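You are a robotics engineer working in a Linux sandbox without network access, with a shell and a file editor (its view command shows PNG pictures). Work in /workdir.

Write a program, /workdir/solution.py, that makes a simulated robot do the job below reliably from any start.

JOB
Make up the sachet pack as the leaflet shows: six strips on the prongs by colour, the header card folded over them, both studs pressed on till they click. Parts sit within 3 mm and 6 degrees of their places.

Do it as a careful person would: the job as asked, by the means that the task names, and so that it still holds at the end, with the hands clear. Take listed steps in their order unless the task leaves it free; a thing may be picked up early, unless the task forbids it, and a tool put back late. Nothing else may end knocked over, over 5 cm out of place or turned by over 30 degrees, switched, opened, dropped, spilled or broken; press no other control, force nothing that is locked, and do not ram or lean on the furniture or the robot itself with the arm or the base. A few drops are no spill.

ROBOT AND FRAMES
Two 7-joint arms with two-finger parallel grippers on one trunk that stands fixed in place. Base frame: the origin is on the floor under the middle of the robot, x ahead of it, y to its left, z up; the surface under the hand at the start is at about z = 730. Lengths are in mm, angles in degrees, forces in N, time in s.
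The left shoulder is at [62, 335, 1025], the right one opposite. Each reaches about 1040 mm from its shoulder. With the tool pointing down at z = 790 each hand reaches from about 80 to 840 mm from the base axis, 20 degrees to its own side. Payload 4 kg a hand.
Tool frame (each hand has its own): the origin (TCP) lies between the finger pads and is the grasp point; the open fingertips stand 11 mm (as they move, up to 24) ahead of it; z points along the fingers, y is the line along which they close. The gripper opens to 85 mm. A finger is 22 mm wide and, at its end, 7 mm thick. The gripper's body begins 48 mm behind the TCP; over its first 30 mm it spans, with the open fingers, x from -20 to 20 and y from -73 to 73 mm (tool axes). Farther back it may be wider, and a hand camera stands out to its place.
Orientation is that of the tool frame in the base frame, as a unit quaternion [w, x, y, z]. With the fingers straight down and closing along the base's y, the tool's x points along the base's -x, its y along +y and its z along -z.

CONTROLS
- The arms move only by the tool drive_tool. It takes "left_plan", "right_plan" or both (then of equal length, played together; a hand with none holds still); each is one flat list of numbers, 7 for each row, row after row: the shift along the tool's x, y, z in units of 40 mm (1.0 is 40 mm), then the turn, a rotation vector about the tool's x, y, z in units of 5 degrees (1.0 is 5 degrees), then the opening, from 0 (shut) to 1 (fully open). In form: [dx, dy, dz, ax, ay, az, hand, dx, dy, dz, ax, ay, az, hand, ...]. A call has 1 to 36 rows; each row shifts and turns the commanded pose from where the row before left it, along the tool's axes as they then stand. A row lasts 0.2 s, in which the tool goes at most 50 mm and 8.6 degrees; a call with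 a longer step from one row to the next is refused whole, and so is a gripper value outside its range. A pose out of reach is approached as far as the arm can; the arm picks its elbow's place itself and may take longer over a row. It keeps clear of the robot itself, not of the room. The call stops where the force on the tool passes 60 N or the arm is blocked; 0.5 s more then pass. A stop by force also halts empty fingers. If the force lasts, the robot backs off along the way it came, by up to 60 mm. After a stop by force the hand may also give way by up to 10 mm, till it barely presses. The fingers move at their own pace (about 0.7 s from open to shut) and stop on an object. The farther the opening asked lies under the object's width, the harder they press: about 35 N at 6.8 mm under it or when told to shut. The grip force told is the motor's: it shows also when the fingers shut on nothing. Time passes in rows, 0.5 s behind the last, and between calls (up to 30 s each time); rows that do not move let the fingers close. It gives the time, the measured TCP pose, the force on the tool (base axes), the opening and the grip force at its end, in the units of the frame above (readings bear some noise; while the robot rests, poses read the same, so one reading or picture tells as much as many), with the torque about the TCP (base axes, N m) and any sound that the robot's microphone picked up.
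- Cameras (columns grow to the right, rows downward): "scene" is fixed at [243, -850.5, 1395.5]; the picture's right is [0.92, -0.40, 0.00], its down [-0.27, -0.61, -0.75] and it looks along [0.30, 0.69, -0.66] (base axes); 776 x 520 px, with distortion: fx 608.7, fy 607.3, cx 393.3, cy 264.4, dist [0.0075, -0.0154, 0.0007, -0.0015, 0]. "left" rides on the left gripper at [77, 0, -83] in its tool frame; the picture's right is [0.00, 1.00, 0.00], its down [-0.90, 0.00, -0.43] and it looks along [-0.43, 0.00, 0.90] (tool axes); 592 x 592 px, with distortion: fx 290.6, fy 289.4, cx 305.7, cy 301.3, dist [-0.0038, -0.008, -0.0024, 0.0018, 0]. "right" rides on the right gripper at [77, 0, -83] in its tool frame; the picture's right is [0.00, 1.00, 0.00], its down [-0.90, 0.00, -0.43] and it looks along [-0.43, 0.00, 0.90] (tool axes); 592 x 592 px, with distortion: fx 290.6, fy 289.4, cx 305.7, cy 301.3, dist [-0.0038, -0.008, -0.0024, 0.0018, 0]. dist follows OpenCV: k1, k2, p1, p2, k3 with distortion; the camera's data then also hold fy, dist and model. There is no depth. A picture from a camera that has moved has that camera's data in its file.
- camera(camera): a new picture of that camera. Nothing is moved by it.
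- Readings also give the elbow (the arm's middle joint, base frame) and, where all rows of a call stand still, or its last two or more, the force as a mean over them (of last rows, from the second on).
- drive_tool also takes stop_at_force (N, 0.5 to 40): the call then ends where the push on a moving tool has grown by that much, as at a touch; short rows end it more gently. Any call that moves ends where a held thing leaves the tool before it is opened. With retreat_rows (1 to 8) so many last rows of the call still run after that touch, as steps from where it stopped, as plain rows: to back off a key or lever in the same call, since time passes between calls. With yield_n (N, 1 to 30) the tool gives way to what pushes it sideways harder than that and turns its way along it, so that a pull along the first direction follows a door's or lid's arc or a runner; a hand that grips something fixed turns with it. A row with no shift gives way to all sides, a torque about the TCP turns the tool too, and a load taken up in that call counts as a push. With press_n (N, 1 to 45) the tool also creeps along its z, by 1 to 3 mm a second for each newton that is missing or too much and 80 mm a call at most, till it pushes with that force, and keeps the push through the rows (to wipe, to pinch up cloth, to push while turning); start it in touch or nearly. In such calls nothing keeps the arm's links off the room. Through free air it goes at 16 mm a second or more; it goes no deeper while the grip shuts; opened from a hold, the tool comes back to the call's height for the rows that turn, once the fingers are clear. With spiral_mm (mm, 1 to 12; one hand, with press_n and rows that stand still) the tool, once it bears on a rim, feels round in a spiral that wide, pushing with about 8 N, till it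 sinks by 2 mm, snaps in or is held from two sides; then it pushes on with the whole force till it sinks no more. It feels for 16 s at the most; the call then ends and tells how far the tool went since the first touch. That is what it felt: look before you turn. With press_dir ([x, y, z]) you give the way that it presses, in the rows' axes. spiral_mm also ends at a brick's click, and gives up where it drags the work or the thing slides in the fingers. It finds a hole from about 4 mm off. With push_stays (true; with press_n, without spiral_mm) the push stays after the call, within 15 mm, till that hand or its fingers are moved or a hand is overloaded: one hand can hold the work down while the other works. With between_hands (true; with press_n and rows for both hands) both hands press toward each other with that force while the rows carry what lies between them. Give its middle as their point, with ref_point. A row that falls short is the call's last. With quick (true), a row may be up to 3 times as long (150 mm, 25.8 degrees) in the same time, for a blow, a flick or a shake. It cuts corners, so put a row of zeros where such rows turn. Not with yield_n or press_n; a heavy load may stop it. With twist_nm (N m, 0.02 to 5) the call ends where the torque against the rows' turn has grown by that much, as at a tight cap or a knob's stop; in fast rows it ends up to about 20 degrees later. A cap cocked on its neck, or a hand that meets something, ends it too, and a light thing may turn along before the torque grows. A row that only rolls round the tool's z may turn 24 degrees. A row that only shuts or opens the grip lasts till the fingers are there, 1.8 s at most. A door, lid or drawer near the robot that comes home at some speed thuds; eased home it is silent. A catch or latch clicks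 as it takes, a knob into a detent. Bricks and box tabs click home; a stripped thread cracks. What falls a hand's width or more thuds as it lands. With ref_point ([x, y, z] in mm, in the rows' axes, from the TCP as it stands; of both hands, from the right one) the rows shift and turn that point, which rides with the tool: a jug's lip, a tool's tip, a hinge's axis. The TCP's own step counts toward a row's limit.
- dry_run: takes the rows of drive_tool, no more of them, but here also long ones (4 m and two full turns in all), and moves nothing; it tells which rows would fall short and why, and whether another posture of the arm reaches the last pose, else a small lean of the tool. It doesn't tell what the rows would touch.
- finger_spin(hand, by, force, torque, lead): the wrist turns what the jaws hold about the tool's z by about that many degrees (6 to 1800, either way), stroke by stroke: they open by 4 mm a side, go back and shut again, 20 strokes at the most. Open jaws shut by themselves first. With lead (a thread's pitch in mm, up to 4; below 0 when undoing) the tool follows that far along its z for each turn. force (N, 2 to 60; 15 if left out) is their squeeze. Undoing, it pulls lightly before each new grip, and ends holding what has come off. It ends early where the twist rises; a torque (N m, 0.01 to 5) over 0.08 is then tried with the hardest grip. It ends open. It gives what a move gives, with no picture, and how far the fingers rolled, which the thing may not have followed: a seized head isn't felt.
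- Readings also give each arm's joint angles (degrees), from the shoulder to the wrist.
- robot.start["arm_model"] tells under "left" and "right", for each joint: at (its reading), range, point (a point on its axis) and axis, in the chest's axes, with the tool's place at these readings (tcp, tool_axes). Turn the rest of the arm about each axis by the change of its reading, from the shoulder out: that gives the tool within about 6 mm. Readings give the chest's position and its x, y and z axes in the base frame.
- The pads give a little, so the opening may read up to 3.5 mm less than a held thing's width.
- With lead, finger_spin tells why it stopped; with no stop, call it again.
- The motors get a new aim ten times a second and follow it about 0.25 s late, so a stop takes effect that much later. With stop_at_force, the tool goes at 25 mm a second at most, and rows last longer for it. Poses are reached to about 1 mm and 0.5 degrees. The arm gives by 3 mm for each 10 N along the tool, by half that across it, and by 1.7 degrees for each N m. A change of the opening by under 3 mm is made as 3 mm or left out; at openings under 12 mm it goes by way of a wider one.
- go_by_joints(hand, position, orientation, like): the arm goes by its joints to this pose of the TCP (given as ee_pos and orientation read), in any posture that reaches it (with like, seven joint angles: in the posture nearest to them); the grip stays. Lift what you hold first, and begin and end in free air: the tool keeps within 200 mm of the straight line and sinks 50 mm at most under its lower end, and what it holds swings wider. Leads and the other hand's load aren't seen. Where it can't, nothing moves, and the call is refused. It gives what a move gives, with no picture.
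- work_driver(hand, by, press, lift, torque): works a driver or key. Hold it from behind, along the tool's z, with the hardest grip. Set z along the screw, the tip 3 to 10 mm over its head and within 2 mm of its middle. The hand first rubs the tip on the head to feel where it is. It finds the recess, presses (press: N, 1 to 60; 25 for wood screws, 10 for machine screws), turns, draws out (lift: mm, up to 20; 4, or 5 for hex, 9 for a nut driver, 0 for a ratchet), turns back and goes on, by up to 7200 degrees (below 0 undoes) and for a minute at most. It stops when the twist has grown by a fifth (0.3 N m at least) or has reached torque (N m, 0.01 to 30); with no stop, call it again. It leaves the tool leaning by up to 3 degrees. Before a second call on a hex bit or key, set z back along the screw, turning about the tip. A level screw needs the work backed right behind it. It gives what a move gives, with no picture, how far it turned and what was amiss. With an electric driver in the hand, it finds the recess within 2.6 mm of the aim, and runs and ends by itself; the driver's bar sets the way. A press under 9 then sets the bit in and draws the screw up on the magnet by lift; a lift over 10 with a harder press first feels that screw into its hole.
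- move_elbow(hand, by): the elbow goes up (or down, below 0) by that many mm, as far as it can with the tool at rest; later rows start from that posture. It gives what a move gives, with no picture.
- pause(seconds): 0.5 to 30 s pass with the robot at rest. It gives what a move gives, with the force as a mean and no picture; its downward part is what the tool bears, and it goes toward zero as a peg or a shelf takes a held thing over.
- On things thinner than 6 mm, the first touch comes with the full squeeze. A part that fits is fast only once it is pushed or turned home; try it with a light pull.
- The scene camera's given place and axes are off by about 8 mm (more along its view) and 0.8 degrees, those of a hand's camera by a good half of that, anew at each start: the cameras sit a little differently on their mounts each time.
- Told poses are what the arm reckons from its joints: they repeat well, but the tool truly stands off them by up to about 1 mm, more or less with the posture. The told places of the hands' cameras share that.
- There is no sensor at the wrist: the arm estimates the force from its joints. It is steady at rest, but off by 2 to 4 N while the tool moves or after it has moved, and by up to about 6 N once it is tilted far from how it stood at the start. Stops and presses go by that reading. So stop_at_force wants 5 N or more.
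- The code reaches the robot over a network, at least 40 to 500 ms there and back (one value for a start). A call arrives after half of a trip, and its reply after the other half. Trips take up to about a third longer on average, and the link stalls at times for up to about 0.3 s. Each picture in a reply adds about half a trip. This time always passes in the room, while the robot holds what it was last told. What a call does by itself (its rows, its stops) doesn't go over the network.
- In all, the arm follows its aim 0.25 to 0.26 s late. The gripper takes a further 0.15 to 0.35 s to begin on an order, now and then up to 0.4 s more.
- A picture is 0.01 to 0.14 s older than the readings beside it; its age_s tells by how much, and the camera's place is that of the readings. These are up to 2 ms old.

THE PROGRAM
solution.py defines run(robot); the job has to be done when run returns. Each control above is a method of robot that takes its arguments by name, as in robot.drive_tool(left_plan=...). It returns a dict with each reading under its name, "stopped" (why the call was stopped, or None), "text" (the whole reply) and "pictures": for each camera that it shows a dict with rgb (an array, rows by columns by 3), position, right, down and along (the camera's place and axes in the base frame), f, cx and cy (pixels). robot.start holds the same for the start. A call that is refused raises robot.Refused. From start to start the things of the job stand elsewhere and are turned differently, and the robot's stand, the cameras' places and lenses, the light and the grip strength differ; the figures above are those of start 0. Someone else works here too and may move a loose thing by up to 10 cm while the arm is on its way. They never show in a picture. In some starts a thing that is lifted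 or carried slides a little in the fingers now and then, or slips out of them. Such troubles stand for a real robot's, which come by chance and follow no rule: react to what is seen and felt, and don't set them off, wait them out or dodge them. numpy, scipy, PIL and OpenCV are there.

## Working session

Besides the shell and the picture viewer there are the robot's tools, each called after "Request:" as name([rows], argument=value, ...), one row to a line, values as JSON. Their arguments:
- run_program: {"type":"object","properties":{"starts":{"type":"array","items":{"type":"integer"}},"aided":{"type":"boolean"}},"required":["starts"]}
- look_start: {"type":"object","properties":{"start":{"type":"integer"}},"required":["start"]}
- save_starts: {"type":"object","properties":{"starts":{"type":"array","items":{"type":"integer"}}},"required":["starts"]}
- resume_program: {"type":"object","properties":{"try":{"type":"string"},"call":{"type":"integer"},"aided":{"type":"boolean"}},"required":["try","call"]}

Start 0 reads:
time: 0.0
left_ee_pos: [541.8, 40.0, 1097.1]
left_orientation: [0.0, 0.0, 1.0, 0.0]
left_force: [0.0, 0.0, 0.0]
left_wrist_torque: [0.0, 0.0, 0.0]
left_opening: 85.0
left_finger_force: 0.1
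left_joint angles: [22.8, 38.2, -21.2, 44.6, 13.1, 98.9, 142.3]
left_elbow: [301.1, 234.9, 1356.8]
right_ee_pos: [460.2, -289.2, 1068.4]
right_orientation: [0.001, 0.0, 1.0, 0.0]
right_force: [0.0, 0.0, 0.0]
right_wrist_torque: [0.0, 0.0, 0.0]
right_opening: 85.0
right_finger_force: 0.0
right_joint angles: [-42.6, 33.3, -82.3, 86.1, 33.0, 89.0, 141.1]
right_elbow: [219.1, -490.8, 1380.0]
chest position: [0.0, -0.1, 1024.8]
chest axes: [[1.0, -0.0004, 0.0], [0.0004, 1.0, 0.0], [0.0, 0.0, 1.0]]
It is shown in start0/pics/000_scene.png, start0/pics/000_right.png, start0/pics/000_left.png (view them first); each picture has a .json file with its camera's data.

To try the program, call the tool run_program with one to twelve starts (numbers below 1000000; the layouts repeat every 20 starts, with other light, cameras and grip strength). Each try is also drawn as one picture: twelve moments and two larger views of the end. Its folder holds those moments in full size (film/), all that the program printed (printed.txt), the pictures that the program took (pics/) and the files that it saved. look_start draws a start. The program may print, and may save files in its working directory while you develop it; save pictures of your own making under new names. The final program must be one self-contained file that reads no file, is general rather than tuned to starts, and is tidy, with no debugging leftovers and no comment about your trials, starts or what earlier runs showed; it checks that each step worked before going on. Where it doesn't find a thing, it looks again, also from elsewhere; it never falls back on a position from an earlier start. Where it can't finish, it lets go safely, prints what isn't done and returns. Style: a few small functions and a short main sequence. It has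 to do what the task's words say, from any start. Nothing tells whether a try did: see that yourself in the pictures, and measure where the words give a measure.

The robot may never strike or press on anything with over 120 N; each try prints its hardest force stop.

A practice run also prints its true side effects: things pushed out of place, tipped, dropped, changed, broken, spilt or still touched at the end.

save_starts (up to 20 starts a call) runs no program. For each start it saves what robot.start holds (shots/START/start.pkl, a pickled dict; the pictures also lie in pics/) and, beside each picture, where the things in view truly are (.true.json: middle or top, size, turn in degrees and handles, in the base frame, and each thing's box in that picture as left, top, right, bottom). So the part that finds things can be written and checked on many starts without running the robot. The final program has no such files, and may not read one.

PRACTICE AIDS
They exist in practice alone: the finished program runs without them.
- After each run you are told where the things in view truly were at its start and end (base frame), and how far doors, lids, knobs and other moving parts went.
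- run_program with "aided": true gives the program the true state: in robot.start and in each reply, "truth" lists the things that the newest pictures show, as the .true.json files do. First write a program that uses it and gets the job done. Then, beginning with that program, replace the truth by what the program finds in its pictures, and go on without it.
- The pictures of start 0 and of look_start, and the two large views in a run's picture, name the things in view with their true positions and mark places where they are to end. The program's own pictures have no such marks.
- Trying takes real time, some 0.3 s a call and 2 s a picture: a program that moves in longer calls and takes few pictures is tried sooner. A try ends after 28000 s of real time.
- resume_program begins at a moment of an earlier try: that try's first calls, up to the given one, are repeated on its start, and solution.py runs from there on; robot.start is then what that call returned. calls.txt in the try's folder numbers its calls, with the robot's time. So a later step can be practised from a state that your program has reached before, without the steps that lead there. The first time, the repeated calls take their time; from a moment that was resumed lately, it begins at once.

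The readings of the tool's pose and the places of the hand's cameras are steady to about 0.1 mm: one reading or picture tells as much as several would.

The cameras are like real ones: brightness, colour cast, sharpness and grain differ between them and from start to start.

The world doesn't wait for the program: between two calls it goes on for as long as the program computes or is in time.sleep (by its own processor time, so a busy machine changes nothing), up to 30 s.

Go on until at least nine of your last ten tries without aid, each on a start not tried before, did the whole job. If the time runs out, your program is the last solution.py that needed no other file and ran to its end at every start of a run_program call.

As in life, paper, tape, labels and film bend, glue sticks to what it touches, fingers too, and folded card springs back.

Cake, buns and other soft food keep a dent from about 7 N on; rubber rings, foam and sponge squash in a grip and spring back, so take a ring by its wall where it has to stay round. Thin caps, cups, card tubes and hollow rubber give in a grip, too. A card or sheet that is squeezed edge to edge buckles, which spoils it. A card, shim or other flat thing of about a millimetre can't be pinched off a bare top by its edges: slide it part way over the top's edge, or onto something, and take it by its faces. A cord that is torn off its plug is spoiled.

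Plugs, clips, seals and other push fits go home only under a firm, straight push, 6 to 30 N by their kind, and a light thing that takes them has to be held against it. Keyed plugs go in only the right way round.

```bash
cd /workdir; ls -laR . | head -50; cat start0/pics/*.json; nproc; free -g; python3 -V
```

```text
.:
total 16
drwxr-xr-x  4 agent agent 4096 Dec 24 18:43 .
drwxr-xr-x 22 root  root  4096 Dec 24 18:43 ..
drwxr-xr-x  2 agent agent 4096 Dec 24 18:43 pics
drwxr-xr-x  3 agent agent 4096 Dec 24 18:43 start0

./pics:
total 8
drwxr-xr-x 2 agent agent 4096 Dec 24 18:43 .
drwxr-xr-x 4 agent agent 4096 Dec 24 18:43 ..

./start0:
total 12
drwxr-xr-x 3 agent agent 4096 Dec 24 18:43 .
drwxr-xr-x 4 agent agent 4096 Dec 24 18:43 ..
drwxr-xr-x 2 agent agent 4096 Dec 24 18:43 pics

./start0/pics:
total 1560
drwxr-xr-x 2 agent agent   4096 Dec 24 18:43 .
drwxr-xr-x 3 agent agent   4096 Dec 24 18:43 ..
-rw-r--r-- 1 agent agent    270 Jan  1  1970 000_left.json
-rw-r--r-- 1 agent agent 461250 Jan  1  1970 000_left.png
-rw-r--r-- 1 agent agent    273 Jan  1  1970 000_right.json
-rw-r--r-- 1 agent agent 423147 Jan  1  1970 000_right.png
-rw-r--r-- 1 agent agent    274 Jan  1  1970 000_scene.json
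-rw-r--r-- 1 agent agent 686234 Jan  1  1970 000_scene.png
{"position": [465.2, 39.9, 1179.9], "right": [0.001, 1.0, 0.0002], "down": [0.9027, -0.001, 0.4303], "along": [0.4303, -0.0002, -0.9027], "f": 290.6, "cx": 305.7, "cy": 301.3, "fy": 289.4, "dist": [-0.0038, -0.008, -0.0024, 0.0018, 0], "model": "radial", "age_s": 0.037}{"position": [382.8, -290.0, 1152.3], "right": [0.0009, 1.0, 0.0003], "down": [0.9023, -0.001, 0.4311], "along": [0.4311, -0.0002, -0.9023], "f": 290.6, "cx": 305.7, "cy": 301.3, "fy": 289.4, "dist": [-0.0038, -0.008, -0.0024, 0.0018, 0], "model": "radial", "age_s": 0.042}{"position": [243.0, -850.5, 1395.5], "right": [0.9159, -0.4013, 0.0], "down": [-0.2664, -0.608, -0.7479], "along": [0.3002, 0.685, -0.6638], "f": 608.7, "cx": 393.3, "cy": 264.4, "fy": 607.3, "dist": [0.0075, -0.0154, 0.0007, -0.0015, 0], "model": "radial", "age_s": 0.097}2
               total        used        free      shared  buff/cache   available
Mem:               3           0           3           0           0           3
Swap:              0           0           0
Python 3.13.15
```

View /workdir/start0/pics/000_scene.png

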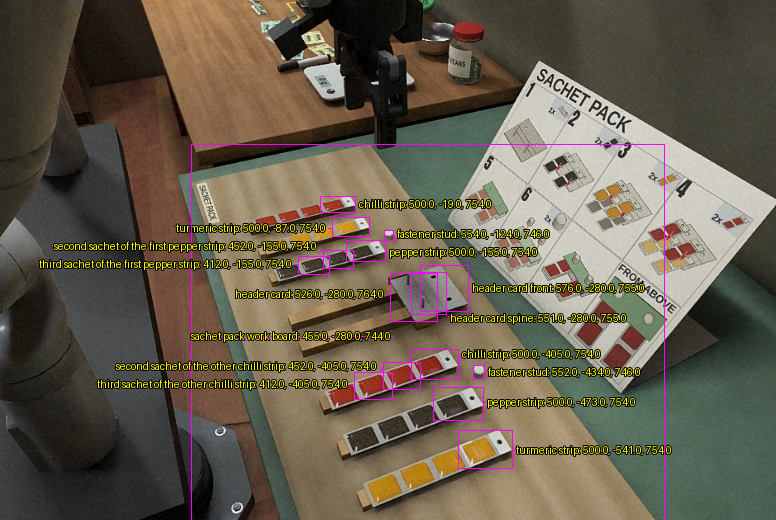

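View /workdir/start0/pics/000_left.png

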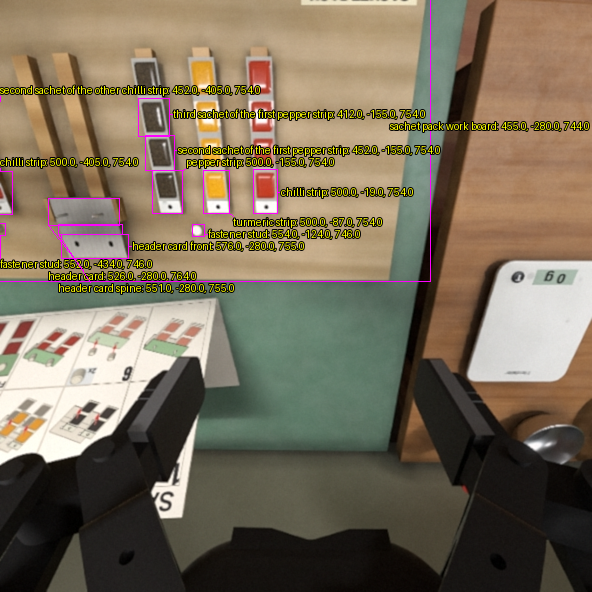

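View /workdir/start0/pics/000_right.png

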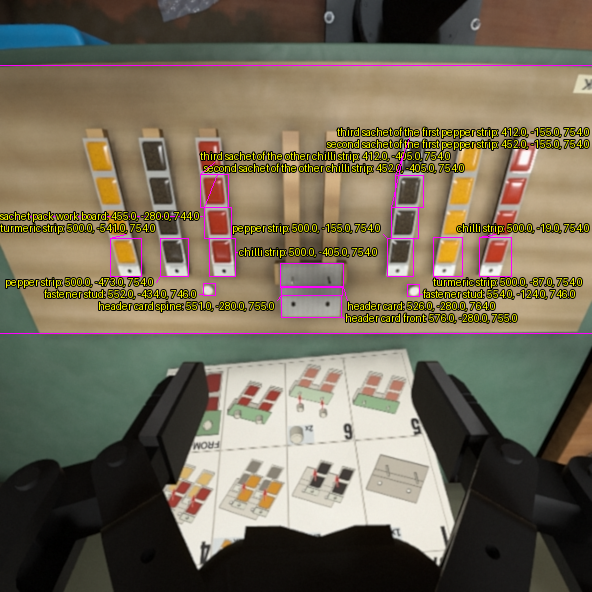

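Request:
save_starts(starts=[0,1,2,3,4,5,6,7,8,9,10,11,12,13,14,15,16,17,18,19])

```text
shots/0: start.pkl, pics/000_scene.true.json, pics/000_right.true.json, pics/000_left.true.json
shots/1: start.pkl, pics/000_scene.true.json, pics/000_right.true.json, pics/000_left.true.json
shots/2: start.pkl, pics/000_scene.true.json, pics/000_right.true.json, pics/000_left.true.json
shots/3: start.pkl, pics/000_scene.true.json, pics/000_right.true.json, pics/000_left.true.json
shots/4: start.pkl, pics/000_scene.true.json, pics/000_right.true.json, pics/000_left.true.json
shots/5: start.pkl, pics/000_scene.true.json, pics/000_right.true.json, pics/000_left.true.json
shots/6: start.pkl, pics/000_scene.true.json, pics/000_right.true.json, pics/000_left.true.json
shots/7: start.pkl, pics/000_scene.true.json, pics/000_right.true.json, pics/000_left.true.json
shots/8: start.pkl, pics/000_scene.true.json, pics/000_right.true.json, pics/000_left.true.json
shots/9: start.pkl, pics/000_scene.true.json, pics/000_right.true.json, pics/000_left.true.json
shots/10: start.pkl, pics/000_scene.true.json, pics/000_right.true.json, pics/000_left.true.json
shots/11: start.pkl, pics/000_scene.true.json, pics/000_right.true.json, pics/000_left.true.json
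shots/12: start.pkl, pics/000_scene.true.json, pics/000_right.true.json, pics/000_left.true.json
shots/13: start.pkl, pics/000_scene.true.json, pics/000_right.true.json, pics/000_left.true.json
shots/14: start.pkl, pics/000_scene.true.json, pics/000_right.true.json, pics/000_left.true.json
shots/15: start.pkl, pics/000_scene.true.json, pics/000_right.true.json, pics/000_left.true.json
shots/16: start.pkl, pics/000_scene.true.json, pics/000_right.true.json, pics/000_left.true.json
shots/17: start.pkl, pics/000_scene.true.json, pics/000_right.true.json, pics/000_left.true.json
shots/18: start.pkl, pics/000_scene.true.json, pics/000_right.true.json, pics/000_left.true.json
shots/19: start.pkl, pics/000_scene.true.json, pics/000_right.true.json, pics/000_left.true.json
```

```bash
cd /workdir; ls shots/0 shots/0/pics; cat shots/0/pics/000_right.true.json; python3 -c "
import pickle
d=pickle.load(open('shots/0/start.pkl','rb'))
for k,v in d.items():
    if k!='pictures': print(k,':',v)
for k,v in d['pictures'].items():
    print(k,{a:(b if a!='rgb' else b.shape) for a,b in v.items()})
"
```

```text
shots/0:
pics
start.pkl

shots/0/pics:
000_left.json
000_left.png
000_left.true.json
000_right.json
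000_right.png
000_right.true.json
000_scene.json
000_scene.png
000_scene.true.json
{"time_s": 0.0, "things": [{"name": "pepper strip", "centre": [500.0, -155.0, 754.0], "size": [30.0, 56.0, 4.0], "yaw": -90.0, "tilt": 0, "foot_top_z": [752.0, 756.0], "box": [387, 238, 413, 276]}, {"name": "pepper strip", "centre": [500.0, -473.0, 754.0], "size": [30.0, 56.0, 4.0], "yaw": -90.0, "tilt": 0, "foot_top_z": [752.0, 756.0], "box": [160, 238, 188, 276]}, {"name": "turmeric strip", "centre": [500.0, -87.0, 754.0], "size": [30.0, 56.0, 4.0], "yaw": -90.0, "tilt": 0, "foot_top_z": [752.0, 756.0], "box": [433, 237, 462, 276]}, {"name": "turmeric strip", "centre": [500.0, -541.0, 754.0], "size": [30.0, 56.0, 4.0], "yaw": -90.0, "tilt": 0, "foot_top_z": [752.0, 756.0], "box": [110, 238, 141, 276]}, {"name": "chilli strip", "centre": [500.0, -19.0, 754.0], "size": [30.0, 56.0, 4.0], "yaw": -90.0, "tilt": 0, "foot_top_z": [752.0, 756.0], "box": [479, 237, 511, 276]}, {"name": "chilli strip", "centre": [500.0, -405.0, 754.0], "size": [30.0, 56.0, 4.0], "yaw": -90.0, "tilt": 0, "foot_top_z": [752.0, 756.0], "box": [209, 238, 235, 276]}, {"name": "fastener stud", "centre": [554.0, -124.0, 746.0], "size": [15.0, 15.0, 12.0], "yaw": 31.0, "tilt": 0, "foot_top_z": [740.0, 752.0], "box": [407, 284, 419, 296]}, {"name": "fastener stud", "centre": [552.0, -434.0, 746.0], "size": [15.0, 15.0, 12.0], "yaw": -39.0, "tilt": 0, "foot_top_z": [740.0, 752.0], "box": [203, 283, 215, 295]}, {"name": "header card", "centre": [526.0, -280.0, 764.0], "size": [90.0, 36.0, 26.0], "yaw": -90.0, "tilt": 0, "foot_top_z": [751.0, 777.0], "box": [280, 263, 343, 287]}, {"name": "header card spine", "centre": [551.0, -280.0, 755.0], "moves": "turns", "axis": [0.0, -1.0, 0.0], "pivot": [544.0, -280.0, 755.0], "now":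 -0.0, "shut_open": [90.0, 0.0], "box": [281, 286, 342, 295]}, {"name": "sachet pack work board", "centre": [455.0, -280.0, 744.0], "size": [900.0, 360.0, 28.0], "yaw": -90.0, "tilt": 0, "foot_top_z": [730.0, 758.0], "box": [-17, 65, 632, 333]}, {"name": "header card front", "centre": [576.0, -280.0, 755.0], "handles": [[586.0, -280.0, 755.0]], "moves": "turns", "axis": [0.0, -1.0, 0.0], "pivot": [558.0, -280.0, 755.0], "now": -0.0, "shut_open": [90.0, 0.0], "box": [281, 295, 341, 317]}, {"name": "second sachet of the other chilli strip", "centre": [452.0, -405.0, 754.0], "moves": "turns", "axis": [0.0, -1.0, 0.0], "pivot": [472.0, -405.0, 754.0], "now": 0.0, "shut_open": [-60.0, 60.0], "box": [204, 207, 231, 238]}, {"name": "third sachet of the other chilli strip", "centre": [412.0, -405.0, 754.0], "moves": "turns", "axis": [0.0, -1.0, 0.0], "pivot": [432.0, -405.0, 754.0], "now": -0.0, "shut_open": [-60.0, 60.0], "box": [200, 174, 228, 207]}, {"name": "second sachet of the first pepper strip", "centre": [452.0, -155.0, 754.0], "moves": "turns", "axis": [0.0, -1.0, 0.0], "pivot": [472.0, -155.0, 754.0], "now": 0.0, "shut_open": [-60.0, 60.0], "box": [391, 207, 418, 238]}, {"name": "third sachet of the first pepper strip", "centre": [412.0, -155.0, 754.0], "moves": "turns", "axis": [0.0, -1.0, 0.0], "pivot": [432.0, -155.0, 754.0], "now": -0.0, "shut_open": [-60.0, 60.0], "box": [395, 175, 423, 207]}]}stopped : None
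text : time: 0.0
left_ee_pos: [541.8, 40.0, 1097.1]
left_orientation: [0.0, 0.0, 1.0, 0.0]
left_force: [0.0, 0.0, 0.0]
left_wrist_torque: [0.0, 0.0, 0.0]
left_opening: 85.0
left_finger_force: 0.1
left_joint angles: [22.8, 38.2, -21.2, 44.6, 13.1, 98.9, 142.3]
left_elbow: [301.1, 234.9, 1356.8]
right_ee_pos: [460.2, -289.2, 1068.4]
right_orientation: [0.001, 0.0, 1.0, 0.0]
right_force: [0.0, 0.0, 0.0]
right_wrist_torque: [0.0, 0.0, 0.0]
right_opening: 85.0
right_finger_force: 0.0
right_joint angles: [-42.6, 33.3, -82.3, 86.1, 33.0, 89.0, 141.1]
right_elbow: [219.1, -490.8, 1380.0]
chest position: [0.0, -0.1, 1024.8]
chest axes: [[1.0, -0.0004, 0.0], [0.0004, 1.0, 0.0], [0.0, 0.0, 1.0]]
time : 0.0
left_ee_pos : [541.8, 40.0, 1097.1]
left_orientation : [0.0, 0.0, 1.0, 0.0]
left_force : [0.0, 0.0, 0.0]
left_wrist_torque : [0.0, 0.0, 0.0]
left_opening : 85.0
left_finger_force : 0.1
left_joint angles : [22.8, 38.2, -21.2, 44.6, 13.1, 98.9, 142.3]
left_elbow : [301.1, 234.9, 1356.8]
right_ee_pos : [460.2, -289.2, 1068.4]
right_orientation : [0.001, 0.0, 1.0, 0.0]
right_force : [0.0, 0.0, 0.0]
right_wrist_torque : [0.0, 0.0, 0.0]
right_opening : 85.0
right_finger_force : 0.0
right_joint angles : [-42.6, 33.3, -82.3, 86.1, 33.0, 89.0, 141.1]
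right_elbow : [219.1, -490.8, 1380.0]
chest position : [0.0, -0.1, 1024.8]
chest axes : [[1.0, -0.0004, 0.0], [0.0004, 1.0, 0.0], [0.0, 0.0, 1.0]]
arm_model : {'left': {'at': [22.79, 38.2, -21.22, 44.64, 13.08, 98.88, 142.3], 'range': [[-175.0, 175.0], [-126.0, 126.0], [-175.0, 175.0], [2.0, 145.0], [-175.0, 175.0], [-117.0, 117.0], [-175.0, 175.0]], 'point': [[60.0, 330.0, -128.4], [62.1, 335.0, 0.0], [184.5, 290.4, 165.3], [300.5, 235.3, 332.1], [459.4, 104.5, 365.6], [542.1, 40.4, 381.9], [542.0, 40.2, 214.5]], 'axis': [[0.0, 0.0, -1.0], [0.3874, 0.9219, 0.0], [0.5702, -0.2396, 0.7858], [0.6233, 0.7492, -0.2239], [0.7817, -0.6043, 0.1541], [0.6116, 0.7911, -0.0002], [-0.0004, 0.0, -1.0]], 'slides': [False, False, False, False, False, False, False], 'tcp': [541.9, 40.2, 72.4], 'tool_axes': [[-1.0, 0.0002, 0.0004], [0.0002, 1.0, 0.0], [-0.0004, 0.0, -1.0]]}, 'right': {'at': [-42.57, 33.3, -82.3, 86.15, 33.0, 88.97, 141.1], 'range': [[-175.0, 175.0], [-126.0, 126.0], [-175.0, 175.0], [2.0, 145.0], [-175.0, 175.0], [-117.0, 117.0], [-175.0, 175.0]], 'point': [[60.0, -330.0, -128.4], [56.4, -334.0, 0.0], [137.1, -416.8, 175.8], [218.9, -490.7, 355.1], [377.8, -355.7, 355.0], [460.1, -289.1, 353.2], [460.2, -289.0, 185.7]], 'axis': [[0.0, 0.0, 1.0], [0.6765, 0.7364, 0.0], [-0.4043, 0.3714, -0.8358], [-0.5193, 0.659, 0.5441], [-0.7783, -0.6276, 0.0172], [-0.6277, 0.7785, -0.0005], [-0.0009, -0.0001, 1.0]], 'slides': [False, False, False, False, False, False, False], 'tcp': [460.3, -289.0, 43.7], 'tool_axes': [[-1.0, 0.0003, -0.0009], [0.0003, 1.0, 0.0001], [0.0009, 0.0001, -1.0]]}}
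scene {'position': array([ 243. , -850.5, 1395.5]), 'right': array([ 0.9159, -0.4013,  0.    ]), 'down': array([-0.2664, -0.608 , -0.7479]), 'along': array([ 0.3002,  0.685 , -0.6638]), 'f': 608.7, 'cx': 393.3, 'cy': 264.4, 'fy': 607.3, 'dist': array([ 0.0075, -0.0154,  0.0007, -0.0015,  0.    ]), 'model': 'radial', 'age_s': 0.097, 'rgb': (520, 776, 3)}
right {'position': array([ 382.8, -290. , 1152.3]), 'right': array([9.e-04, 1.e+00, 3.e-04]), 'down': array([ 0.9023, -0.001 ,  0.4311]), 'along': array([ 4.311e-01, -2.000e-04, -9.023e-01]), 'f': 290.6, 'cx': 305.7, 'cy': 301.3, 'fy': 289.4, 'dist': array([-0.0038, -0.008 , -0.0024,  0.0018,  0.    ]), 'model': 'radial', 'age_s': 0.042, 'rgb': (592, 592, 3)}
left {'position': array([ 465.2,   39.9, 1179.9]), 'right': array([1.e-03, 1.e+00, 2.e-04]), 'down': array([ 0.9027, -0.001 ,  0.4303]), 'along': array([ 4.303e-01, -2.000e-04, -9.027e-01]), 'f': 290.6, 'cx': 305.7, 'cy': 301.3, 'fy': 289.4, 'dist': array([-0.0038, -0.008 , -0.0024,  0.0018,  0.    ]), 'model': 'radial', 'age_s': 0.037, 'rgb': (592, 592, 3)}
```

View /workdir/shots/0/pics/000_scene.png

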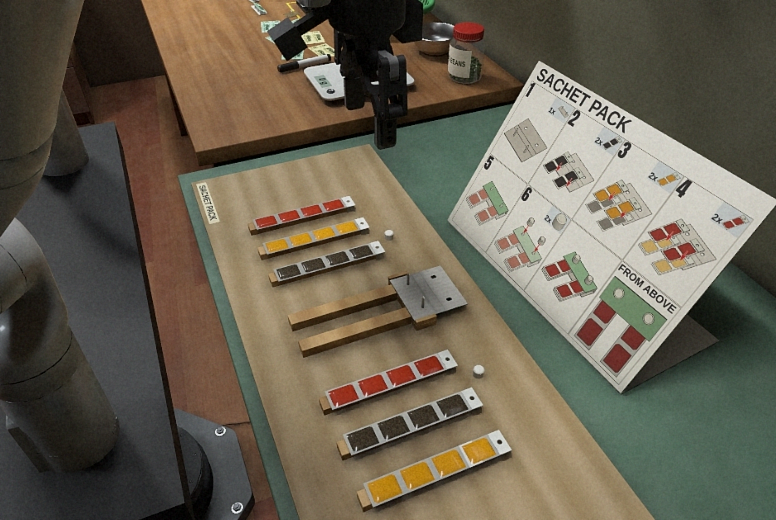

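```bash
cd /workdir; mkdir -p v; python3 -c "
import pickle, numpy as np, cv2, json
ims=[]
for s in range(20):
    d=pickle.load(open(f'shots/{s}/start.pkl','rb'))
    im=d['pictures']['scene']['rgb']
    im=cv2.resize(im,(520,348),interpolation=cv2.INTER_AREA)
    cv2.putText(im,str(s),(5,25),0,1,(255,255,0),2)
    ims.append(im)
    print(s,d['left_ee_pos'],d['right_ee_pos'],d['pictures']['scene']['position'],d['pictures']['scene']['rgb'].shape,d['pictures']['right']['rgb'].shape,d['pictures']['right']['f'],d['chest position'])
    T={}
    for c in ['scene','right','left']:
        for t in json.load(open(f'shots/{s}/pics/000_{c}.true.json'))['things']:
            T[(t['name'],tuple(t['centre']))]=t
    for (n,c),t in sorted(T.items()):
        if 'sachet of' in n: continue
        print('    ',n,c,t.get('yaw'),t.get('size'))
M=np.vstack([np.hstack(ims[i*4:i*4+4]) for i in range(5)])
cv2.imwrite('v/all_scene.png',M[:,:,::-1])
" | head -150
```

```text
0 [541.8, 40.0, 1097.1] [460.2, -289.2, 1068.4] [ 243.  -850.5 1395.5] (520, 776, 3) (592, 592, 3) 290.6 [0.0, -0.1, 1024.8]
     chilli strip (500.0, -405.0, 754.0) -90.0 [30.0, 56.0, 4.0]
     chilli strip (500.0, -19.0, 754.0) -90.0 [30.0, 56.0, 4.0]
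     fastener stud (552.0, -434.0, 746.0) -39.0 [15.0, 15.0, 12.0]
     fastener stud (554.0, -124.0, 746.0) 31.0 [15.0, 15.0, 12.0]
     header card (526.0, -280.0, 764.0) -90.0 [90.0, 36.0, 26.0]
     header card front (576.0, -280.0, 755.0) None None
     header card spine (551.0, -280.0, 755.0) None None
     pepper strip (500.0, -473.0, 754.0) -90.0 [30.0, 56.0, 4.0]
     pepper strip (500.0, -155.0, 754.0) -90.0 [30.0, 56.0, 4.0]
     sachet pack work board (455.0, -280.0, 744.0) -90.0 [900.0, 360.0, 28.0]
     turmeric strip (500.0, -541.0, 754.0) -90.0 [30.0, 56.0, 4.0]
     turmeric strip (500.0, -87.0, 754.0) -90.0 [30.0, 56.0, 4.0]
1 [444.6, 114.8, 1078.3] [449.3, -305.9, 1088.1] [ 186.4 -823.  1355.9] (520, 776, 3) (592, 592, 3) 290.6 [0.1, 0.1, 1024.9]
     chilli strip (450.0, -355.0, 754.0) -90.0 [30.0, 56.0, 4.0]
     chilli strip (450.0, 31.0, 754.0) -90.0 [30.0, 56.0, 4.0]
     fastener stud (542.0, -300.0, 746.0) -173.0 [15.0, 15.0, 12.0]
     fastener stud (545.0, -147.0, 746.0) 171.0 [15.0, 15.0, 12.0]
     header card (476.0, -230.0, 764.0) -90.0 [90.0, 36.0, 26.0]
     header card front (526.0, -230.0, 755.0) None None
     header card spine (501.0, -230.0, 755.0) None None
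     pepper strip (450.0, -423.0, 754.0) -90.0 [30.0, 56.0, 4.0]
     pepper strip (450.0, -105.0, 754.0) -90.0 [30.0, 56.0, 4.0]
     turmeric strip (450.0, -491.0, 754.0) -90.0 [30.0, 56.0, 4.0]
     turmeric strip (450.0, -37.0, 754.0) -90.0 [30.0, 56.0, 4.0]
2 [530.5, 116.9, 1019.6] [538.2, -322.0, 995.5] [ -57.8  256.6 1366.6] (520, 776, 3) (592, 592, 3) 290.6 [0.0, 0.1, 1024.8]
     chilli strip (450.0, -355.0, 754.0) -90.0 [30.0, 56.0, 4.0]
     chilli strip (450.0, 31.0, 754.0) -90.0 [30.0, 56.0, 4.0]
     fastener stud (528.0, -307.0, 746.0) 30.0 [15.0, 15.0, 12.0]
     fastener stud (547.0, -106.0, 746.0) -56.0 [15.0, 15.0, 12.0]
     header card (476.0, -230.0, 764.0) -90.0 [90.0, 36.0, 26.0]
     header card front (526.0, -230.0, 755.0) None None
     header card spine (501.0, -230.0, 755.0) None None
     pepper strip (450.0, -423.0, 754.0) -90.0 [30.0, 56.0, 4.0]
     pepper strip (450.0, -105.0, 754.0) -90.0 [30.0, 56.0, 4.0]
     sachet pack leaflet (739.0, -182.0, 863.0) -81.0 [420.0, 193.0, 265.0]
     sachet pack work board (405.0, -230.0, 744.0) -90.0 [900.0, 360.0, 28.0]
     turmeric strip (450.0, -491.0, 754.0) -90.0 [30.0, 56.0, 4.0]
     turmeric strip (450.0, -37.0, 754.0) -90.0 [30.0, 56.0, 4.0]
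3 [527.1, 132.5, 1010.2] [498.3, -365.2, 1006.2] [   9.   315.  1412.6] (520, 776, 3) (592, 592, 3) 290.6 [0.1, 0.1, 1024.7]
     chilli strip (450.0, -355.0, 754.0) -90.0 [30.0, 56.0, 4.0]
     chilli strip (450.0, 31.0, 754.0) -90.0 [30.0, 56.0, 4.0]
     fastener stud (557.0, -64.0, 746.0) -53.0 [15.0, 15.0, 12.0]
     fastener stud (566.0, -301.0, 746.0) -44.0 [15.0, 15.0, 12.0]
     header card (476.0, -230.0, 764.0) -90.0 [90.0, 36.0, 26.0]
     header card front (526.0, -230.0, 755.0) None None
     header card spine (501.0, -230.0, 755.0) None None
     pepper strip (450.0, -423.0, 754.0) -90.0 [30.0, 56.0, 4.0]
     pepper strip (450.0, -105.0, 754.0) -90.0 [30.0, 56.0, 4.0]
     turmeric strip (450.0, -491.0, 754.0) -90.0 [30.0, 56.0, 4.0]
     turmeric strip (450.0, -37.0, 754.0) -90.0 [30.0, 56.0, 4.0]
4 [530.0, 120.2, 996.6] [407.7, -211.9, 1085.8] [  34.7  250.2 1464.3] (520, 776, 3) (592, 592, 3) 290.6 [0.1, -0.0, 1024.6]
     chilli strip (450.0, -305.0, 754.0) -90.0 [30.0, 56.0, 4.0]
     chilli strip (450.0, 81.0, 754.0) -90.0 [30.0, 56.0, 4.0]
     fastener stud (530.0, -61.0, 746.0) 168.0 [15.0, 15.0, 12.0]
     fastener stud (563.0, -294.0, 746.0) 14.0 [15.0, 15.0, 12.0]
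     header card (476.0, -180.0, 764.0) -90.0 [90.0, 36.0, 26.0]
     pepper strip (450.0, -373.0, 754.0) -90.0 [30.0, 56.0, 4.0]
     pepper strip (450.0, -55.0, 754.0) -90.0 [30.0, 56.0, 4.0]
     turmeric strip (450.0, -441.0, 754.0) -90.0 [30.0, 56.0, 4.0]
     turmeric strip (450.0, 13.0, 754.0) -90.0 [30.0, 56.0, 4.0]
5 [442.1, 126.4, 1057.9] [418.7, -191.5, 1072.3] [  56.7 -632.2 1431. ] (520, 776, 3) (592, 592, 3) 290.6 [0.1, 0.2, 1024.8]
     chilli strip (450.0, -305.0, 754.0) -90.0 [30.0, 56.0, 4.0]
     chilli strip (450.0, 81.0, 754.0) -90.0 [30.0, 56.0, 4.0]
     fastener stud (495.0, -255.0, 746.0) 151.0 [15.0, 15.0, 12.0]
     fastener stud (577.0, -22.0, 746.0) 102.0 [15.0, 15.0, 12.0]
     header card (476.0, -180.0, 764.0) -90.0 [90.0, 36.0, 26.0]
     header card front (526.0, -180.0, 755.0) None None
     header card spine (501.0, -180.0, 755.0) None None
     pepper strip (450.0, -373.0, 754.0) -90.0 [30.0, 56.0, 4.0]
     pepper strip (450.0, -55.0, 754.0) -90.0 [30.0, 56.0, 4.0]
     turmeric strip (450.0, -441.0, 754.0) -90.0 [30.0, 56.0, 4.0]
     turmeric strip (450.0, 13.0, 754.0) -90.0 [30.0, 56.0, 4.0]
6 [523.4, 146.3, 1000.8] [470.4, -272.7, 1088.5] [  33.1  288.9 1474.9] (520, 776, 3) (592, 592, 3) 290.6 [0.1, 0.1, 1024.8]
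     chilli strip (450.0, -355.0, 754.0) -90.0 [30.0, 56.0, 4.0]
     chilli strip (450.0, 31.0, 754.0) -90.0 [30.0, 56.0, 4.0]
     fastener stud (509.0, -355.0, 746.0) -103.0 [15.0, 15.0, 12.0]
     fastener stud (546.0, -60.0, 746.0) 156.0 [15.0, 15.0, 12.0]
     header card (476.0, -230.0, 764.0) -90.0 [90.0, 36.0, 26.0]
     header card front (526.0, -230.0, 755.0) None None
     header card spine (501.0, -230.0, 755.0) None None
     kitchen scale tare button (564.0, 395.0, 779.0) None None
     pepper strip (450.0, -423.0, 754.0) -90.0 [30.0, 56.0, 4.0]
     pepper strip (450.0, -105.0, 754.0) -90.0 [30.0, 56.0, 4.0]
     turmeric strip (450.0, -491.0, 754.0) -90.0 [30.0, 56.0, 4.0]
     turmeric strip (450.0, -37.0, 754.0) -90.0 [30.0, 56.0, 4.0]
7 [538.2, 73.5, 1037.7] [479.2, -256.7, 1053.7] [ 186.3 -868.4 1321.1] (520, 776, 3) (592, 592, 3) 290.6 [0.0, 0.0, 1024.6]
     chilli strip (450.0, -355.0, 754.0) -90.0 [30.0, 56.0, 4.0]
     chilli strip (450.0, 31.0, 754.0) -90.0 [30.0, 56.0, 4.0]
     fastener stud (513.0, -366.0, 746.0) -81.0 [15.0, 15.0, 12.0]
     fastener stud (548.0, -73.0, 746.0) 135.0 [15.0, 15.0, 12.0]
     header card (476.0, -230.0, 764.0) -90.0 [90.0, 36.0, 26.0]
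     header card front (526.0, -230.0, 755.0) None None
     header card spine (501.0, -230.0, 755.0) None None
     pepper strip (450.0, -423.0, 754.0) -90.0 [30.0, 56.0, 4.0]
     pepper strip (450.0, -105.0, 754.0) -90.0 [30.0, 56.0, 4.0]
     sachet pack work board (405.0, -230.0, 744.0) -90.0 [900.0, 360.0, 28.0]
     turmeric strip (450.0, -491.0, 754.0) -90.0 [30.0, 56.0, 4.0]
     turmeric strip (450.0, -37.0, 754.0) -90.0 [30.0, 56.0, 4.0]
8 [536.4, 82.6, 994.8] [545.4, -434.2, 999.4] [  -2.8  264.7 1386.1] (520, 776, 3) (592, 592, 3) 290.6 [0.1, -0.2, 1024.8]
     chilli strip (450.0, -355.0, 754.0) -90.0 [30.0, 56.0, 4.0]
     chilli strip (450.0, 31.0, 754.0) -90.0 [30.0, 56.0, 4.0]
     fastener stud (559.0, -94.0, 746.0) 178.0 [15.0, 15.0, 12.0]
     fastener stud (577.0, -368.0, 746.0) 5.0 [15.0, 15.0, 12.0]
     pepper strip (450.0, -423.0, 754.0) -90.0 [30.0, 56.0, 4.0]
     pepper strip (450.0, -105.0, 754.0) -90.0 [30.0, 56.0, 4.0]
     turmeric strip (450.0, -491.0, 754.0) -90.0 [30.0, 56.0, 4.0]
     turmeric strip (450.0, -37.0, 754.0) -90.0 [30.0, 56.0, 4.0]
9 [516.6, 168.9, 996.8] [429.8, -332.9, 1084.2] [ 189.4  355.6 1511.2] (520, 776, 3) (592, 592, 3) 290.6 [-0.1, 0.2, 1024.9]
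     chilli strip (450.0, -355.0, 754.0) -90.0 [30.0, 56.0, 4.0]
     chilli strip (450.0, 31.0, 754.0) -90.0 [30.0, 56.0, 4.0]
     fastener stud (527.0, -80.0, 746.0) 92.0 [15.0, 15.0, 12.0]
     fastener stud (555.0, -364.0, 746.0) -128.0 [15.0, 15.0, 12.0]
     header card (476.0, -230.0, 764.0) -90.0 [90.0, 36.0, 26.0]
     kitchen scale tare button (564.0, 395.0, 779.0) None None
     pepper strip (450.0, -423.0, 754.0) -90.0 [30.0, 56.0, 4.0]
     pepper strip (450.0, -105.0, 754.0) -90.0 [30.0, 56.0, 4.0]
     turmeric strip (450.0, -491.0, 754.0) -90.0 [30.0, 56.0, 4.0]
     turmeric strip (450.0, -37.0, 754.0) -90.0 [30.0, 56.0, 4.0]
10 [535.0, 95.3, 996.3] [495.8, -383.9, 1010.1] [ -19.3  146.5 1483.3] (520, 776, 3) (592, 592, 3) 290.6 [0.0, -0.0, 1024.8]
     chilli strip (450.0, -405.0, 754.0) -90.0 [30.0, 56.0, 4.0]
     chilli strip (450.0, -19.0, 754.0) -90.0 [30.0, 56.0, 4.0]
     fastener stud (530.0, -180.0, 746.0) -90.0 [15.0, 15.0, 12.0]
     fastener stud (554.0, -407.0, 746.0) -61.0 [15.0, 15.0, 12.0]
     header card (476.0, -280.0, 764.0) -90.0 [90.0, 36.0, 26.0]
     header card front (526.0, -280.0, 755.0) None None
     header card spine (501.0, -280.0, 755.0) None None
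     pepper strip (450.0, -473.0, 754.0) -90.0 [30.0, 56.0, 4.0]
     pepper strip (450.0, -155.0, 754.0) -90.0 [30.0, 56.0, 4.0]
     turmeric strip (450.0, -541.0, 754.0) -90.0 [30.0, 56.0, 4.0]
     turmeric strip (450.0, -87.0, 754.0) -90.0 [30.0, 56.0, 4.0]
11 [517.1, 166.4, 997.1] [499.3, -379.5, 1018.8] [  22.1 -601.8 1498.5] (520, 776, 3) (592, 592, 3) 290.6 [0.2, -0.1, 1024.8]
     chilli strip (450.0, -355.0, 754.0) -90.0 [30.0, 56.0, 4.0]
     chilli strip (450.0, 31.0, 754.0) -90.0 [30.0, 56.0, 4.0]
     fastener stud (542.0, -61.0, 746.0) 45.0 [15.0, 15.0, 12.0]
     fastener stud (574.0, -246.0, 746.0) -155.0 [15.0, 15.0, 12.0]
     header card (476.0, -230.0, 764.0) -90.0 [90.0, 36.0, 26.0]
     header card spine (501.0, -230.0, 755.0) None None
     pepper strip (450.0, -423.0, 754.0) -90.0 [30.0, 56.0, 4.0]
     pepper strip (450.0, -105.0, 754.0) -90.0 [30.0, 56.0, 4.0]
     turmeric strip (450.0, -491.0, 754.0) -90.0 [30.0, 56.0, 4.0]
     turmeric strip (450.0, -37.0, 754.0) -90.0 [30.0, 56.0, 4.0]
12 [456.2, 55.9, 994.2] [481.0, -402.5, 1066.1] [ 274.1 -859.7 1474.6] (520, 776, 3) (592, 592, 3) 290.6 [-0.0, 0.2, 1024.7]
     chilli strip (450.0, -455.0, 754.0) -90.0 [30.0, 56.0, 4.0]
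     chilli strip (450.0, -69.0, 754.0) -90.0 [30.0, 56.0, 4.0]
     fastener stud (548.0, -198.0, 746.0) 92.0 [15.0, 15.0, 12.0]
     fastener stud (551.0, -446.0, 746.0) -135.0 [15.0, 15.0, 12.0]
     header card (476.0, -330.0, 764.0) -90.0 [90.0, 36.0, 26.0]
     header card front (526.0, -330.0, 755.0) None None
     header card spine (501.0, -330.0, 755.0) None NoneException ignored on flushing sys.stdout:
BrokenPipeError: [Errno 32] Broken pipe
```

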